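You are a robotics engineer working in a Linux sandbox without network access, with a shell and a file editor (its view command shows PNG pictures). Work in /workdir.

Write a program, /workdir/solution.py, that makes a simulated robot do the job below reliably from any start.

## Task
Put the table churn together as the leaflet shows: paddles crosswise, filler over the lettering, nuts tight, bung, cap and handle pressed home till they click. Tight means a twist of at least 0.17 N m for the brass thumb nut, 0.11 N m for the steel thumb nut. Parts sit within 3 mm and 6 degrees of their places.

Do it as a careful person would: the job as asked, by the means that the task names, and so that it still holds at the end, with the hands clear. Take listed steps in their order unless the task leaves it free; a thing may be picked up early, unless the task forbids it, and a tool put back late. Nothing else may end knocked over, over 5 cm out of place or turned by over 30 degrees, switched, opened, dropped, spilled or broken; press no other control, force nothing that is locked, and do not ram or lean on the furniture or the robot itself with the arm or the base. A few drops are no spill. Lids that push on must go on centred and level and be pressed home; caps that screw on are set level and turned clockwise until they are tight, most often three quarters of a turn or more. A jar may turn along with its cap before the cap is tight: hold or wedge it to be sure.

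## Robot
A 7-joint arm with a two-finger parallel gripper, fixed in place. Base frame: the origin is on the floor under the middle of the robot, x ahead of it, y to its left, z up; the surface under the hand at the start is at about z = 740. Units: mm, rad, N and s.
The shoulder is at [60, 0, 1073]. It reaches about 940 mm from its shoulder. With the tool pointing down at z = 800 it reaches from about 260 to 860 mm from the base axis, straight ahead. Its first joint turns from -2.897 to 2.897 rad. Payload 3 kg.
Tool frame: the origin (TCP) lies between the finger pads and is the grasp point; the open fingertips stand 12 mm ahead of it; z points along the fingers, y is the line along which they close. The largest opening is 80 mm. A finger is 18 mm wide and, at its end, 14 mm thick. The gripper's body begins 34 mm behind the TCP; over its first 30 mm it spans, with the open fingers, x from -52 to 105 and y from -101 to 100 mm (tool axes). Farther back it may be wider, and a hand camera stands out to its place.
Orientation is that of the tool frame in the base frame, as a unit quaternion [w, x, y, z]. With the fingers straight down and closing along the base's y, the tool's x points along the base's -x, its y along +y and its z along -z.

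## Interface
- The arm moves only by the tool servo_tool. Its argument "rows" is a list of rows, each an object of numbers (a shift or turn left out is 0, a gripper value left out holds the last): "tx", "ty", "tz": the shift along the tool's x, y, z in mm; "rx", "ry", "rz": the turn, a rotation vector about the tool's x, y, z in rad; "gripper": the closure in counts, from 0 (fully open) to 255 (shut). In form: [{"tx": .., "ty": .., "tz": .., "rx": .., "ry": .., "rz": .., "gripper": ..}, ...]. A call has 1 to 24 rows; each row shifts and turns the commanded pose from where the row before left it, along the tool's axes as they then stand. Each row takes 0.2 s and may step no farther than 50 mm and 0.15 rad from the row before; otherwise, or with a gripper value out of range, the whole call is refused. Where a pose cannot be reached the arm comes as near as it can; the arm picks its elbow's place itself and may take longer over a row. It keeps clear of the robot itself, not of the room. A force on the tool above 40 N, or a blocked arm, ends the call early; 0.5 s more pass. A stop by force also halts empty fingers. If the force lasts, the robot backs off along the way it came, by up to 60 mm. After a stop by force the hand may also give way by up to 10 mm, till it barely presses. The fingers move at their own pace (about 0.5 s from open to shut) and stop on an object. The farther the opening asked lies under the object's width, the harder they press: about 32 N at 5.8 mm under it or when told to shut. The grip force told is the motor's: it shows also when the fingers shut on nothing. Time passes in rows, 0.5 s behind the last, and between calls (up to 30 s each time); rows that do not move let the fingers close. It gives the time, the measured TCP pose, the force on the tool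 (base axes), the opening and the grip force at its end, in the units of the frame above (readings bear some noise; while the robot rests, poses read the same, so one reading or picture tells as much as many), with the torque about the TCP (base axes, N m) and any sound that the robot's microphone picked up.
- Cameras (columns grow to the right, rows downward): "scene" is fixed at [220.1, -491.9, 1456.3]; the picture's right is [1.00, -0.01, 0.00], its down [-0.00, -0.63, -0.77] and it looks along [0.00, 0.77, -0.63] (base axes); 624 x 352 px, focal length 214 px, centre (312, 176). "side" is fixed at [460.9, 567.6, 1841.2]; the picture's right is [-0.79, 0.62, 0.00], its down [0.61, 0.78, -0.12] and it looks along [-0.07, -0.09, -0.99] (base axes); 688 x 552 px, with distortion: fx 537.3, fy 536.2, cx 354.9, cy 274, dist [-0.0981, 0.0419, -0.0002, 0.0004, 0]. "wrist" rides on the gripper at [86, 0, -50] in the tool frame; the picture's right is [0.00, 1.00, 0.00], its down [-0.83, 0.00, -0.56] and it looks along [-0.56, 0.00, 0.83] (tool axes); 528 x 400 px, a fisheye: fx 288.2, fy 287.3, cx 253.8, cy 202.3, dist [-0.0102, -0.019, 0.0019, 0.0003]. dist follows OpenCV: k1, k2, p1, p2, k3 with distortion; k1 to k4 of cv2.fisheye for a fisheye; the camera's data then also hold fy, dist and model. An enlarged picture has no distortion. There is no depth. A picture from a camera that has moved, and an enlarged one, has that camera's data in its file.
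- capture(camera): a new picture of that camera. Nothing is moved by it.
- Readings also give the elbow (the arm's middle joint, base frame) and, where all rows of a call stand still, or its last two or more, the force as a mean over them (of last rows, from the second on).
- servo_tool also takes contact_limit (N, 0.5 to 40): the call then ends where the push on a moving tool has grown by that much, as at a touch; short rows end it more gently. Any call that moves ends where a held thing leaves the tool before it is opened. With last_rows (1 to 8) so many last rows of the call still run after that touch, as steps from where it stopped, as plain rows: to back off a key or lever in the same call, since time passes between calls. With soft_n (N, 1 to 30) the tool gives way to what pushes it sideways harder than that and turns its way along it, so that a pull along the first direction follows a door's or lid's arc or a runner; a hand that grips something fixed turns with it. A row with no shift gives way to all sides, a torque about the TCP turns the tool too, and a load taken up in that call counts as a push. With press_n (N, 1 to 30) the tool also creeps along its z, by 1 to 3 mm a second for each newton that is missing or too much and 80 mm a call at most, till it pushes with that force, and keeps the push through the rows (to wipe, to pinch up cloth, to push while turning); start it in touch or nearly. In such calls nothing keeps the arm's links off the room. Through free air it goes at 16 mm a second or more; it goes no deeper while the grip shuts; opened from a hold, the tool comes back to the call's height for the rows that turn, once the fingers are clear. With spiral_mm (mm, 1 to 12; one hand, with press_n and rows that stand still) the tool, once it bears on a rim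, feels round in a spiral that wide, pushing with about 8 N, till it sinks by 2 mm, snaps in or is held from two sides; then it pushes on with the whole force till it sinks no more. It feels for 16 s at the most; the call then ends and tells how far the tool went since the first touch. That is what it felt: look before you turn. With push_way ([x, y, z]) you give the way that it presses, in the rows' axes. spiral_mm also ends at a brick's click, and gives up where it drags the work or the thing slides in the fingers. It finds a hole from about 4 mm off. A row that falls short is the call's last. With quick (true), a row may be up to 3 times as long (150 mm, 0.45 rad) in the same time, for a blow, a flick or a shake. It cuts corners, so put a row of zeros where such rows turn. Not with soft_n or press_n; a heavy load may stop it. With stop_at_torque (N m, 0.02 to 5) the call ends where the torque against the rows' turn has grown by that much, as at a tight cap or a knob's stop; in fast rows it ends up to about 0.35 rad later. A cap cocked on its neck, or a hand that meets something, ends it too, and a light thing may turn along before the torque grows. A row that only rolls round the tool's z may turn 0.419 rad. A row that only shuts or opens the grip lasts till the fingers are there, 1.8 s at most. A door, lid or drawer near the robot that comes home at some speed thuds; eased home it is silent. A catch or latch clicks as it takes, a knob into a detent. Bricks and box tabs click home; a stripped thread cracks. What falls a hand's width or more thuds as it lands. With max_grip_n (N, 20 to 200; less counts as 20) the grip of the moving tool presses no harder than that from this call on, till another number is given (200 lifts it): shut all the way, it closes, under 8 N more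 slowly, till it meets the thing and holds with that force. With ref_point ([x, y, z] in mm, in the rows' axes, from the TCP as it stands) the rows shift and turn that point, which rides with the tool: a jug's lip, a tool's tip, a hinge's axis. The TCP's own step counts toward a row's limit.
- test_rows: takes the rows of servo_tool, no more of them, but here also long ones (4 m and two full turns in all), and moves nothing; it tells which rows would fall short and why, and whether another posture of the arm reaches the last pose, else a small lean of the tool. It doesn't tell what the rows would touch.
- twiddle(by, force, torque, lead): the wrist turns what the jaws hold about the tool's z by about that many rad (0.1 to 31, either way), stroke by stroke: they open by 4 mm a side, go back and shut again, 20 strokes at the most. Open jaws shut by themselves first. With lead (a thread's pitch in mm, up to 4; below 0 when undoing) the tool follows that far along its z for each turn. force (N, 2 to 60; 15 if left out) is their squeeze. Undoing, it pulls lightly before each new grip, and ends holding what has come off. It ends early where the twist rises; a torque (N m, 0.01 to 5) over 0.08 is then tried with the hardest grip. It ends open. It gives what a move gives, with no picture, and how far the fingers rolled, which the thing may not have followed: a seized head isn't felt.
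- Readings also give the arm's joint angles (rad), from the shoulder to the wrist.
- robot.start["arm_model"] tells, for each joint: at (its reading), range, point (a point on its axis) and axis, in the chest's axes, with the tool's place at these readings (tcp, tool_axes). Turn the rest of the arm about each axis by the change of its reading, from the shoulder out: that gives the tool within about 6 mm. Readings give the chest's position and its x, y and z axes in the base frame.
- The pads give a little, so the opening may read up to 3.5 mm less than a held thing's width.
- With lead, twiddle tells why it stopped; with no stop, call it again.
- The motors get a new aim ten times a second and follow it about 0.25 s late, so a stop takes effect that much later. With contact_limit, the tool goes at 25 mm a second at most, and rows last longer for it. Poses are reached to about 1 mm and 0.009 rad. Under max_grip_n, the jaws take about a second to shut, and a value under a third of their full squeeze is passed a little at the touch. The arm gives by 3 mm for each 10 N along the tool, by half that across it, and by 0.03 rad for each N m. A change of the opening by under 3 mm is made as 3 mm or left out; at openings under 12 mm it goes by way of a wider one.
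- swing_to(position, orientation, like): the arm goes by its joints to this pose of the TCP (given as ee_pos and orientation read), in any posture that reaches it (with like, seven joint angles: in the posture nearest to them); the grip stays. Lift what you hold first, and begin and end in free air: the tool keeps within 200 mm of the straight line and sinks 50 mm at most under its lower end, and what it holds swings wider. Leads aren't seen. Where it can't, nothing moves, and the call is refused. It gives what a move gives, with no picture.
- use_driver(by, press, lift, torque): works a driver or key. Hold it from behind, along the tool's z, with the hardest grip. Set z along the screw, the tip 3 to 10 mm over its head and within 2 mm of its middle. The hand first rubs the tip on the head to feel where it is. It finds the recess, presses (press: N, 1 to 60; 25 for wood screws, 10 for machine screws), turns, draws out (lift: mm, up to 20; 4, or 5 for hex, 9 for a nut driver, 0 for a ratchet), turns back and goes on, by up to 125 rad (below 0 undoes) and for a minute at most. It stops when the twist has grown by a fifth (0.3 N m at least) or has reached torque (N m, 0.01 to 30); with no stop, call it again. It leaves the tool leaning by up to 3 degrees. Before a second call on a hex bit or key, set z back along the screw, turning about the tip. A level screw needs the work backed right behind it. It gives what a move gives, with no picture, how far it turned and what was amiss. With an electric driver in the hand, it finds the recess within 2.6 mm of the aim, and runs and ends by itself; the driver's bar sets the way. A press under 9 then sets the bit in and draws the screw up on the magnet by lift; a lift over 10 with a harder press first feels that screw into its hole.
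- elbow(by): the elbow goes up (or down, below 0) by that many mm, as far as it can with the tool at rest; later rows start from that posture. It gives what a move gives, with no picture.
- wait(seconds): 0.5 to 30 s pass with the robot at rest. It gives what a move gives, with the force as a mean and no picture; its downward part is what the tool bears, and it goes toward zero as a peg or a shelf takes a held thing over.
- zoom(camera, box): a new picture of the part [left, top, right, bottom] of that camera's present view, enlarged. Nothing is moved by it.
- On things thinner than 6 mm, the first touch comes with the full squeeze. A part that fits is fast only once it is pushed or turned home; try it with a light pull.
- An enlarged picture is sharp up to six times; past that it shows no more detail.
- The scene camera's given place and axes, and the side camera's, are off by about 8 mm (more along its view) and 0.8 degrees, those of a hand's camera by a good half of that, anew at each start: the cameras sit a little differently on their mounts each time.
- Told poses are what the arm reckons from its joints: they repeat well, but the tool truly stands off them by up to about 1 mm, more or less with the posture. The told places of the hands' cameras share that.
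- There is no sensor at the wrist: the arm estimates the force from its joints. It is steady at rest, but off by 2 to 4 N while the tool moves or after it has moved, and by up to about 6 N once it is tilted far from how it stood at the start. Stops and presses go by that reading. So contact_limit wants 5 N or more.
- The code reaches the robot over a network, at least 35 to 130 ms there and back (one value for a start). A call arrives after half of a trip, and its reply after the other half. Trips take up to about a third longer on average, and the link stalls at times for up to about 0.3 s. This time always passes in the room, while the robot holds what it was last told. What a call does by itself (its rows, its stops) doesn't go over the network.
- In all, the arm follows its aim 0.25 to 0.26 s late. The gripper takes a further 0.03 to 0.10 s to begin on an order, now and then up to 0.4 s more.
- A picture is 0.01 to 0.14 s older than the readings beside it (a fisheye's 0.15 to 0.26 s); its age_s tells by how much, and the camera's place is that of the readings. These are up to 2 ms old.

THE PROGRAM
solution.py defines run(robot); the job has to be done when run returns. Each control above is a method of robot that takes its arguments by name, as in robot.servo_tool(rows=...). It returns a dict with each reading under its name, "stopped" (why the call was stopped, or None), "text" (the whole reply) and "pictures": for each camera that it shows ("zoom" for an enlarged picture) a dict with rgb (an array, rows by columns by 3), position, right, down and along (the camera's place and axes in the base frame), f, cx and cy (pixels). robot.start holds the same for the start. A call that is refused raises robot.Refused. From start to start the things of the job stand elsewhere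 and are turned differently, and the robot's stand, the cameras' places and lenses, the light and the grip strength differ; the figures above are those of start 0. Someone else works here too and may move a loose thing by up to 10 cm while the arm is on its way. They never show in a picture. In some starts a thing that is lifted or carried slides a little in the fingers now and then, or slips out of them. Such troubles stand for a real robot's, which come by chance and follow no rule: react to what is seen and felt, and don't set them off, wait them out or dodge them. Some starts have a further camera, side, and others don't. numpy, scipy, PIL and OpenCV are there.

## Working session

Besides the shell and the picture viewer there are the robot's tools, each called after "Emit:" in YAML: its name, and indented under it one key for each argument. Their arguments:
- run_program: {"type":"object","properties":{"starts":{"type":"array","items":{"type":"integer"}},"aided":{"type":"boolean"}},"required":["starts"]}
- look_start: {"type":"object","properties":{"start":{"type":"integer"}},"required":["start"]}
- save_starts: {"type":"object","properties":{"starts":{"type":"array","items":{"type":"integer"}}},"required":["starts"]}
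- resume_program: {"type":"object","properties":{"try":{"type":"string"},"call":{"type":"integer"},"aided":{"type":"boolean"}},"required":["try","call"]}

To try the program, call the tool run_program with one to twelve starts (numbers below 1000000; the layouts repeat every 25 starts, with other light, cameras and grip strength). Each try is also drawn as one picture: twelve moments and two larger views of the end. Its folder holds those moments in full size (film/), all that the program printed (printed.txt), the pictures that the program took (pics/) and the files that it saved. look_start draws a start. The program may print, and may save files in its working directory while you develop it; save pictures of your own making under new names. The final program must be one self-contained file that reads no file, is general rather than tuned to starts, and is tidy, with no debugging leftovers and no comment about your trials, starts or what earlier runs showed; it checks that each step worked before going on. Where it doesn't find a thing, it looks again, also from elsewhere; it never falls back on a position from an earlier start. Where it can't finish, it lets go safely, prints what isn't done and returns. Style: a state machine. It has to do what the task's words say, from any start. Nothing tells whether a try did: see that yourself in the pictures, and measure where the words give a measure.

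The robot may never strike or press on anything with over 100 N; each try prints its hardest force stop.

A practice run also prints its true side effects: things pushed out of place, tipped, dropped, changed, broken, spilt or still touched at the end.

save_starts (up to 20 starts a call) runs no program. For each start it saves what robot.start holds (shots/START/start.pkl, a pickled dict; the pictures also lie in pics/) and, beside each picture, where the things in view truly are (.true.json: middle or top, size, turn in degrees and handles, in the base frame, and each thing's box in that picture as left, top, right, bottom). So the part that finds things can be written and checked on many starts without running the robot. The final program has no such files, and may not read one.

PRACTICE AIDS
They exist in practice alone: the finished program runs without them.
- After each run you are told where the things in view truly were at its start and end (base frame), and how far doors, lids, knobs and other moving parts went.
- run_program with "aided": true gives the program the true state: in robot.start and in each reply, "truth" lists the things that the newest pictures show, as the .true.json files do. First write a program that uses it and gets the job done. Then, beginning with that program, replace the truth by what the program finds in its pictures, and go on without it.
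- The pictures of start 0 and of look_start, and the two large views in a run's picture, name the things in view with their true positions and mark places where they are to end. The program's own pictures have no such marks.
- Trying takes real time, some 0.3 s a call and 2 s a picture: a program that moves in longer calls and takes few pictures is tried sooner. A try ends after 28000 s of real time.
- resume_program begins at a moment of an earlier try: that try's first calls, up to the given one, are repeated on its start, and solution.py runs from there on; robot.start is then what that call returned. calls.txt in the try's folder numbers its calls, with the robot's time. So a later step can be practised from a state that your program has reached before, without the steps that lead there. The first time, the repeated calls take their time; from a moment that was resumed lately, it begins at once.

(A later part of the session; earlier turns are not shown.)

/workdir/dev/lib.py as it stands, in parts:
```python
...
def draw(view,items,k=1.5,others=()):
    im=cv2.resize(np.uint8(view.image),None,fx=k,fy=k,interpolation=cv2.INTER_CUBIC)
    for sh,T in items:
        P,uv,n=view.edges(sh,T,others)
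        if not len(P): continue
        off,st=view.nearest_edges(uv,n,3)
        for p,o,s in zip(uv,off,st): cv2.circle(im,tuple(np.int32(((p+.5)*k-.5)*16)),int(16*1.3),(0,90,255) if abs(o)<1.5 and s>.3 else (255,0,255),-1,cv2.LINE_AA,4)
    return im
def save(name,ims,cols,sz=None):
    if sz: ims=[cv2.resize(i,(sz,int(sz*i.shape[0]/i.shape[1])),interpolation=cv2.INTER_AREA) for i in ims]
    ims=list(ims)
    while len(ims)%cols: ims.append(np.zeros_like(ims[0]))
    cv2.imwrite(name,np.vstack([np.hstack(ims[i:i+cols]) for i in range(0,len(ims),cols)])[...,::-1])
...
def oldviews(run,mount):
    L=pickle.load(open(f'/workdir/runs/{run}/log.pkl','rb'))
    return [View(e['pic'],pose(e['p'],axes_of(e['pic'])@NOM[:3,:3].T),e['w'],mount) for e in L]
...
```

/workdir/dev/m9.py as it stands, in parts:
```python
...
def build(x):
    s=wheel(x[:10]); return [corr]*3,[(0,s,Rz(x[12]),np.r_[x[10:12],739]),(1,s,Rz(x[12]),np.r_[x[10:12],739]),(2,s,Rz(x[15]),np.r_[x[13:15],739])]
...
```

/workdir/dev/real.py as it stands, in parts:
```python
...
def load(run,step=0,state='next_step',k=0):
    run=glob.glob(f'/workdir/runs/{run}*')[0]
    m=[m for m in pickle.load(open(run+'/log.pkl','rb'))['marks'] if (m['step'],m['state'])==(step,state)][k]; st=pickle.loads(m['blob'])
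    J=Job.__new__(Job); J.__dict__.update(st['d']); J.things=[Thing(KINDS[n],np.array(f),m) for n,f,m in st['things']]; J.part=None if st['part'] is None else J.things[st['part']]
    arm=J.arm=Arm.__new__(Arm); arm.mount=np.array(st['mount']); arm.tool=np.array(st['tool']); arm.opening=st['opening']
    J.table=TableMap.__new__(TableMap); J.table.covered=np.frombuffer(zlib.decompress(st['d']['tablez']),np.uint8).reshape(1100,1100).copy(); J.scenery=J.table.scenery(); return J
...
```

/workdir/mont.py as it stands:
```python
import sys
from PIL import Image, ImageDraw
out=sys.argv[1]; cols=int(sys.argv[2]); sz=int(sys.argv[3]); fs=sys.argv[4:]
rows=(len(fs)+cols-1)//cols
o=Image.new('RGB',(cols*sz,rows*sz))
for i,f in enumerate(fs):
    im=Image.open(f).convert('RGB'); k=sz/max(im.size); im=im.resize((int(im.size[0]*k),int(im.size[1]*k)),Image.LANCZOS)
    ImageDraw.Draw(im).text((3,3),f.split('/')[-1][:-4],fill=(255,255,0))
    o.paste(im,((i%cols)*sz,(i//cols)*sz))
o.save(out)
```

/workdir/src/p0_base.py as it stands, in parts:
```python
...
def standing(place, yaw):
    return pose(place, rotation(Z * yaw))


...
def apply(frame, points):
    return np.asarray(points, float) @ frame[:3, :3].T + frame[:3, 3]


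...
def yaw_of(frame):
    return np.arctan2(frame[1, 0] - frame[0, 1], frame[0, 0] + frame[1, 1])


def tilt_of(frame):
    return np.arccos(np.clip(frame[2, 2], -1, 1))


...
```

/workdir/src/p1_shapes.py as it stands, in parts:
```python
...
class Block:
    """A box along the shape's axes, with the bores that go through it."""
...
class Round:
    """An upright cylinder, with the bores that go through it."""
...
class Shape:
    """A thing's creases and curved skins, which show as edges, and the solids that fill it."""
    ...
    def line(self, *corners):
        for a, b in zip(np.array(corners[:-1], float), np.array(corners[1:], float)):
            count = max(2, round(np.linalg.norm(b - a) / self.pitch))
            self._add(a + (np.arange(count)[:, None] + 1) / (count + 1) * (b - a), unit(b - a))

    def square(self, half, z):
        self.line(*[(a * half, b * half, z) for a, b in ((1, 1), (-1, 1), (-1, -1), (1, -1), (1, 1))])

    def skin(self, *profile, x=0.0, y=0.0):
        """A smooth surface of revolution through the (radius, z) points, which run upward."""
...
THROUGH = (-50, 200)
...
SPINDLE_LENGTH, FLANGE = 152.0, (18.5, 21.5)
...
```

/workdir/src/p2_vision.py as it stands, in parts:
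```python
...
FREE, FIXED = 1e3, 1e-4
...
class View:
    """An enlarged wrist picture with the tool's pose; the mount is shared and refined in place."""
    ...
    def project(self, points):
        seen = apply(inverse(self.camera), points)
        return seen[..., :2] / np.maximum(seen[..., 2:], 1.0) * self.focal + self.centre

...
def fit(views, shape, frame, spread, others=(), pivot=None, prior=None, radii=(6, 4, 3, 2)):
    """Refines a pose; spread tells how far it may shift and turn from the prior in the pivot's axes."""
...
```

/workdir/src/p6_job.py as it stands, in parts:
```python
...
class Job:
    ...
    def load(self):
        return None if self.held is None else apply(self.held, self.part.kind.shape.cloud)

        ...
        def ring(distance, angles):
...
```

```bash
cd /workdir/dev; cat > views.py <<'E'
from lib import *
KINDS={k.name:k for k in list(globals().values()) if isinstance(k,Kind)}
def runviews(run):
    run=glob.glob(f'/workdir/runs/{run}*')[0]; D=pickle.load(open(run+'/log.pkl','rb'))
    files=sorted(glob.glob(run+'/pics/*_zoom.png'),key=lambda f:int(f.split('/')[-1].split('_')[0]))[-len(D['views']):]
    assert len(files)==len(D['views']),(len(files),len(D['views']))
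    class Lazy(dict):
        def __missing__(s,n):
            e=D['views'][n]; f=files[sorted(D['views']).index(n)]
            v=View(dict(rgb=cv2.imread(f)[...,::-1],f=e['f'],cx=e['c'][0]+.5,cy=e['c'][1]+.5),e['tool'],e['w'],e['mount'].copy(),e.get('load') and (KINDS[e['load'][0]].shape,e['load'][1]))
            v.truth=e['truth']; v.n=n; s[n]=v; return v
    return Lazy(),D
def others_of(f): return [(KINDS[n].shape,T) for n,T in f['others']]
E
cd ../runs/023_start0; ls *.jpg | tr '\n' ' '; python3 ../../mont.py /workdir/pics/m.png 4 450 f0498_bung.jpg f0510_bung.jpg f0531_bung.jpg f0533_bung.jpg f0491_brass.jpg f0612_spindle.jpg f0586_spindle.jpg f0634_cap.jpg
```

```text
f0338_lid.jpg f0340_lid.jpg f0344_brass.jpg f0351_lid.jpg f0353_brass.jpg f0354_lid.jpg f0403_brass.jpg f0405_brass.jpg f0409_brass.jpg f0418_lid.jpg f0420_brass.jpg f0421_lid.jpg f0491_brass.jpg f0493_brass.jpg f0498_bung.jpg f0507_lid.jpg f0510_bung.jpg f0511_lid.jpg f0531_bung.jpg f0534_bung.jpg f0538_pinion.jpg f0572_lid.jpg f0579_pinion.jpg f0586_lid.jpg f0586_spindle.jpg f0588_pinion.jpg f0589_lid.jpg f0589_spindle.jpg f0599_pinion.jpg f0601_pinion.jpg f0605_cap.jpg f0612_lid.jpg f0612_spindle.jpg f0614_cap.jpg f0615_lid.jpg f0615_spindle.jpg f0634_cap.jpg f0636_cap.jpg f0640_wheel.jpg p0575.jpg Traceback (most recent call last):
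  File "/workdir/runs/023_start0/../../mont.py", line 7, in <module>
    im=Image.open(f).convert('RGB'); k=sz/max(im.size); im=im.resize((int(im.size[0]*k),int(im.size[1]*k)),Image.LANCZOS)
       ~~~~~~~~~~^^^
    fp = builtins.open(filename, "rb")
FileNotFoundError: [Errno 2] No such file or directory: 'f0533_bung.jpg'
```

View /workdir/pics/m.png

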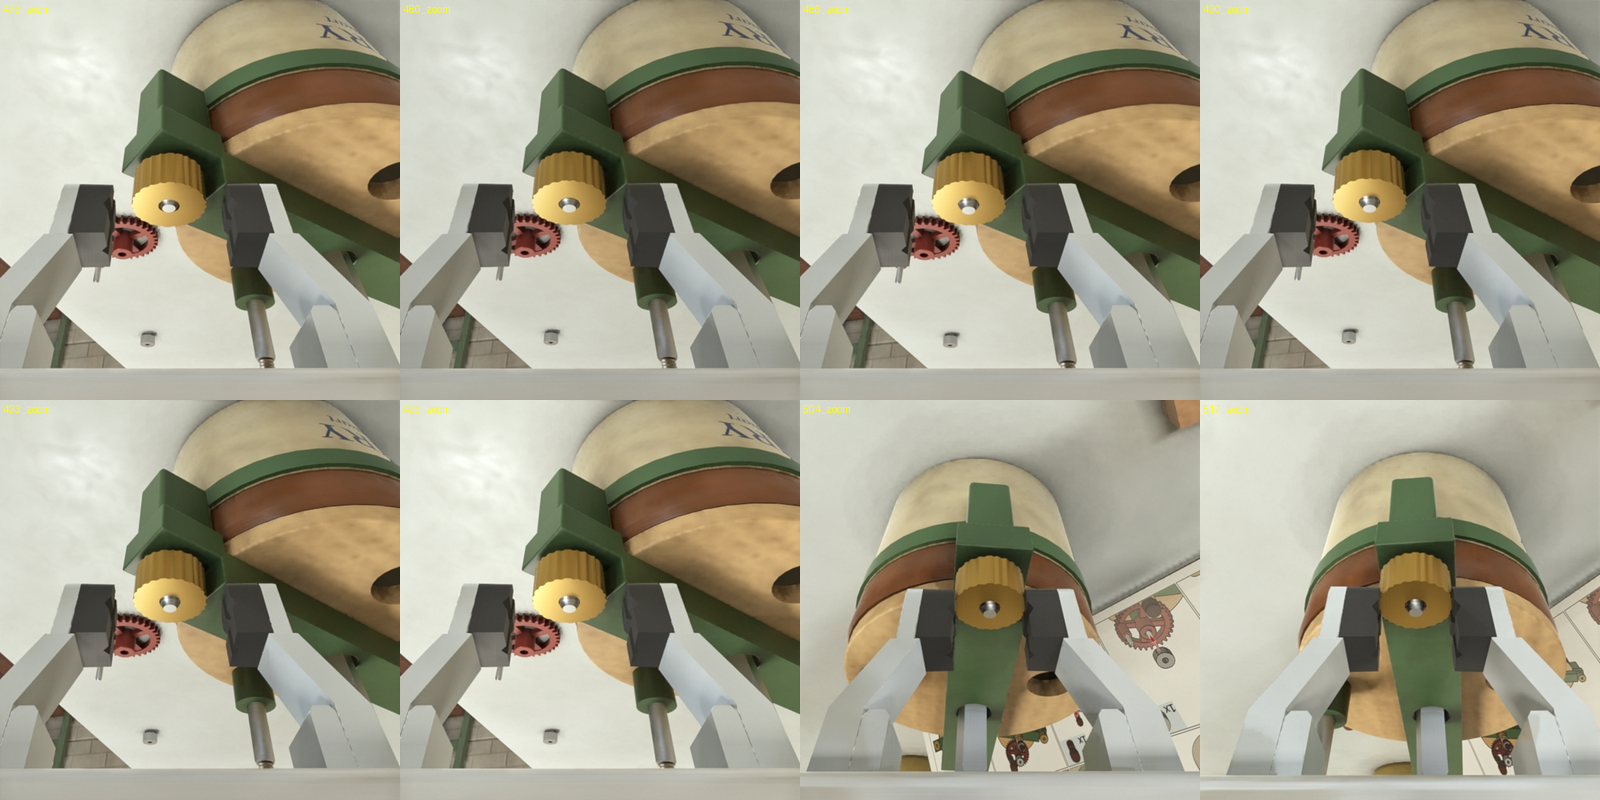

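```bash
cd /workdir/runs/023_start0; python3 ../../mont.py /workdir/pics/m.png 4 450 f0498_bung.jpg f0510_bung.jpg f0531_bung.jpg f0534_bung.jpg f0491_brass.jpg f0612_spindle.jpg f0586_spindle.jpg f0634_cap.jpg
```

```text
(no output)
```

View /workdir/pics/m.png

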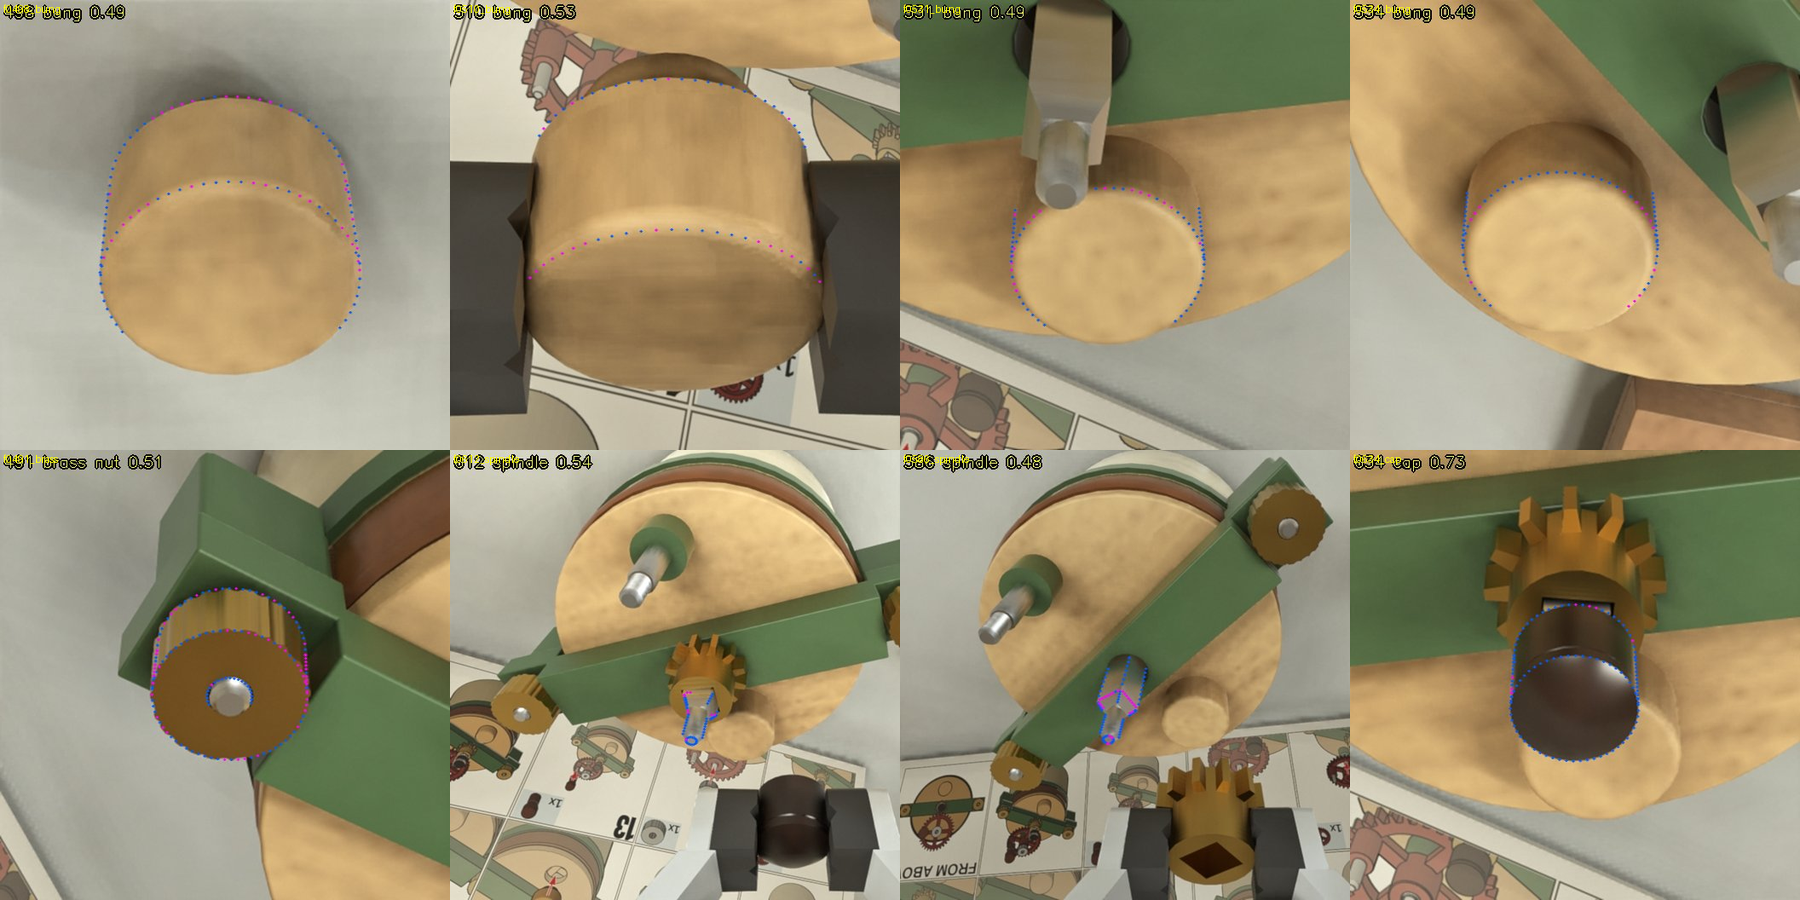

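```bash
cd /workdir/dev; cat > tune.py <<'E'
from views import *
from scipy.optimize import minimize
R={}
def rv(run):
    if run not in R: R[run]=runviews(run)
    return R[run]
def sample(run,n,name,z=None,held=None):
    V,D=rv(run); f=[f for f in D['fits'] if f['views'][0]==n and f['shape']==name][0]; views=[V[k] for k in f['views']]; T=f['T'].copy()
    if held is not None:
        z=views[0].tool[2,3]-held; T=standing((*T[:2,3],z),yaw_of(T)); sp=(2,2,0.1,0.004,0.004,0.1)
    elif z is not None: T=standing((*T[:2,3],z),yaw_of(T)); sp=(2,2,0.2,FIXED,FIXED,0.1)
    else: sp=(2,2,2,0.01,0.01,0.1)
    return [views,T,sp,others_of(f)]
def score(shape,S,update=False):
    tot=[]
    for s in S:
        T,a=fit(s[0],shape,s[1],s[2],s[3],radii=(8,5,3,2) if update else (4,2,2))
        if update: s[1]=standing((*T[:2,3],s[1][2,3]),yaw_of(T)) if s[2][3]<.005 else T
        tot.append(a)
    return np.array(tot)
def tune(build,p,S,rounds=3,step=0.3):
    p=np.array(p,float); best=score(build(*p),S,True).mean()
    for r in range(rounds):
        for i in range(len(p)):
            for sg in (1,-1):
                while True:
                    q=p.copy(); q[i]+=sg*step; s=score(build(*q),S).mean()
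                    if s<=best: break
                    p,best=q,s
        best=score(build(*p),S,True).mean(); step/=2
    print(p.round(2),score(build(*p),S).round(2)); return p
def free(shape,S):
    for views,T,sp,oth in S:
        F,a=fit(views,shape,T,(3,3,3,0.015,0.05,0.1),oth); T,_=fit(views,shape,T,sp,oth)
        print('  free-known',(F[:3,3]-T[:3,3]).round(2),round(np.degrees(tilt_of(F)),1),round(a,2))
def show(shape,S,name='../pics/m.png'):
    ims=[]
    for views,T,sp,oth in S:
        T,_=fit(views,shape,T,sp,oth); ims+=[draw(views[0],[(shape,T)],1.0,oth)]
    save(name,ims,4,450)
E
cat > tu1.py <<'E'
from tune import *
def bung(r,low,e,pr,pz):
    shape = Shape(1.3, Round(r-e*0.4, (low, 24-e*0.4)), Round(pr, (pz, low+0.5)))
    shape.ring(r-0.1, low); shape.ring(pr, pz)
    shape.skin((r, low+0.5), (r, 24-e), (r-0.3*e, 24-0.3*e), (r-e, 24),(r-e-1,24.01))
    return shape
S=[sample('023',498,'bung',740),sample('023',510,'bung',held=22.5),sample('023',531,'bung',840)]
p=tune(bung,[14.5,8,1.2,10.5,0.1],S); free(bung(*p),S); ims=[]
def nut(r,low,h,b,c):
    bore = (Round(b, THROUGH),)
    shape = Shape(1.0, Round(r, (low, h), bores=bore), Round(6, (0, low+.5), bores=bore))
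    shape.ring(r+c, h); shape.ring(r, low); shape.skin((r, low+.5), (r, h - 0.5)); shape.pitch = 0.6; shape.ring(b, h); return shape
N=[sample('023',344,'brass nut',740),sample('023',409,'brass nut',740),sample('023',353,'brass nut',held=17.0),sample('023',420,'brass nut',held=16.9),sample('023',491,'brass nut',851.7)]
q=tune(nut,[11.0,3,14,3.2,0],N); free(nut(*q),N)
ims=[draw(s[0][0],[(sh,fit(s[0],sh,s[1],s[2],s[3])[0])],1.0,s[3]) for sh,SS in ((bung(*p),S),(nut(*q),N)) for s in SS]; save('../pics/m.png',ims,4,450)
E
time python3 tu1.py
```

```text
[14.5   7.85  1.58 10.95  0.18] [0.63 0.61 0.56]
  free-known [-0.03  0.05 -0.09] 0.2 0.64
  free-known [-0.03  0.2  -0.07] 0.7 0.6
  free-known [-0.05  0.19 -0.09] 0.5 0.56
[11.45  3.08 14.    3.28  0.  ] [0.62 0.64 0.67 0.66 0.62]
  free-known [-0.08  0.26 -0.23] 0.7 0.64
  free-known [ 0.19 -0.15  0.23] 0.2 0.64
  free-known [-0.12 -0.    0.09] 0.2 0.67
  free-known [ 0.12 -0.09 -0.11] 0.5 0.67
  free-known [-0.   -0.01 -0.07] 0.2 0.63
real	0m7.480s
user	0m7.258s
sys	0m0.226s
```

View /workdir/pics/m.png

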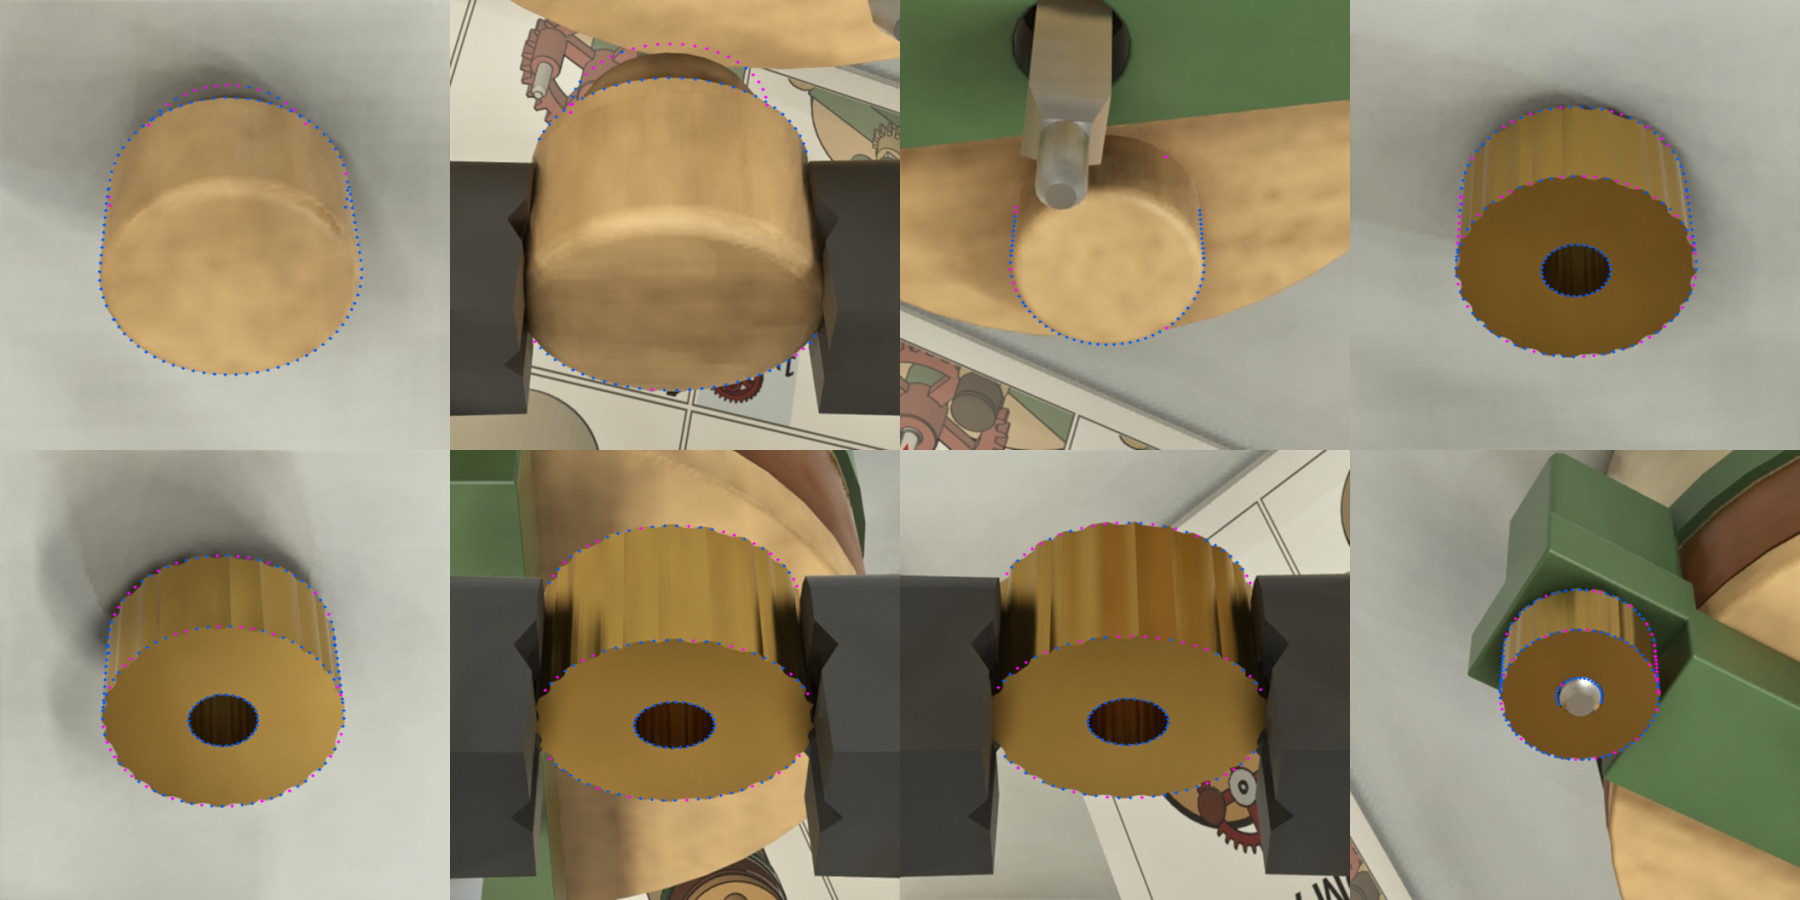

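```bash
cd /workdir/dev; cat > tu2.py <<'E'
from tune import *
def bung(pr,pz,r=14.5,low=7.9,e=1.55):
    shape = Shape(1.3, Round(r-e*0.4, (low, 24-e*0.4)), Round(pr, (pz, low+0.5)))
    shape.ring(r-0.1, low); shape.ring(pr, pz)
    shape.skin((r, low+0.5), (r, 24-e), (r-0.3*e, 24-0.3*e), (r-e, 24),(r-e-1,24.01))
    return shape
S=[sample('023',498,'bung',740),sample('023',510,'bung',held=22.5)]
p=tune(bung,[9.8,0.0],S); free(bung(*p),S)
def spindle(sh,nk,h,tip,tr,r):
    shape = Shape(3, Round(4, (0, FLANGE[0])), Round(9.5, FLANGE), Block((-5, 5), (-5, 5), (21, sh)),
                  Block((-h, h), (-h, h), (sh-.5, nk)), Round(r, (nk-.5, tip-1.2)), Round(tr, (tip-2, tip)))
    corners = ((1, 1), (-1, 1), (-1, -1), (1, -1))
    for a, b in corners: shape.line((5 * a, 5 * b, 22), (5 * a, 5 * b, sh))
    shape.pitch = 1.2
    for a, b in corners: shape.line((5 * a, 5 * b, sh), (h * a, h * b, nk))
    shape.square(h, nk); shape.ring(9.5, FLANGE[1]); shape.ring(tr, tip); shape.skin((r, nk+1), (r, tip-1.5))
    return shape
def sp(run,n):
    s=sample(run,n,'spindle'); s[1]=standing((*s[1][:2,3],748),yaw_of(s[1])); s[2]=(1,1,0.3,0.01,0.01,.1); return s
P=[sp('016',209),sp('023',586)]
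for sh in (128,130,132,134):
  for nk in (138,140,142): print(sh,nk,score(spindle(sh,nk,3,152,1.8,3),[list(x) for x in P],True).round(2))
q=tune(spindle,[130,140,3,152,1.8,3],P,3,0.6)
def cap(r,h,top):
    shape = Shape(1.0, Round(r, (0, h)), Round(4, (13, top))); shape.ring(r, 0.0); shape.ring(r, h); shape.skin((r, 0.5), (r, h-.5)); return shape
C=[sample('023',605,'cap',740),sample('023',614,'cap',held=14.5),sample('023',634,'cap')]
c=tune(cap,[9,14,16],C); free(cap(*c),C)
ims=[]
V=rv('023')[0]
for sh,SS in ((bung(*p),S[1:]),(spindle(*q),P),(cap(*c),C[1:2])):
  for s in SS:
    T=fit(s[0],sh,s[1],s[2],s[3])[0]; print(T[:3,3].round(1))
    for v in s[0]:
        im=draw(v,[(sh,T)],3.0,s[3])
        if len(s[0])>1: x,y=np.int32(v.project(apply(T,(0,0,135)))*3); im=np.pad(im,((225,225),(225,225),(0,0)))[y:y+450,x:x+450]
        ims.append(im)
save('../pics/m.png',ims,3,450)
E
time python3 tu2.py
```

```text
[9.42 0.  ] [0.71 0.77]
  free-known [-0.01  0.02 -0.06] 0.1 0.71
  free-known [-0.04  0.14 -0.04] 0.7 0.78
128 138 [0.51 0.42]
128 140 [0.54 0.35]
128 142 [0.52 0.33]
130 138 [0.53 0.44]
130 140 [0.56 0.39]
130 142 [0.54 0.35]
132 138 [0.54 0.48]
132 140 [0.58 0.48]
132 142 [0.55 0.39]
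134 138 [0.55 0.55]
134 140 [0.59 0.61]
134 142 [0.58 0.45]
[136.15 140.     3.   152.     1.8    3.  ] [0.64 0.68]
[ 9.   13.62 16.  ] [0.68 0.74 0.75]
  free-known [-0.05  0.04 -0.02] 0.3 0.69
  free-known [-0.01  0.    0.01] 0.2 0.74
  free-known [-0. -0. -0.] 0.6 0.75
[543.3 535.3 876.8]
[514.4 509.3 747.7]
[514.8 508.2 747.7]
[543.4 496.1 918.5]
real	0m7.898s
user	0m7.941s
sys	0m0.142s
```

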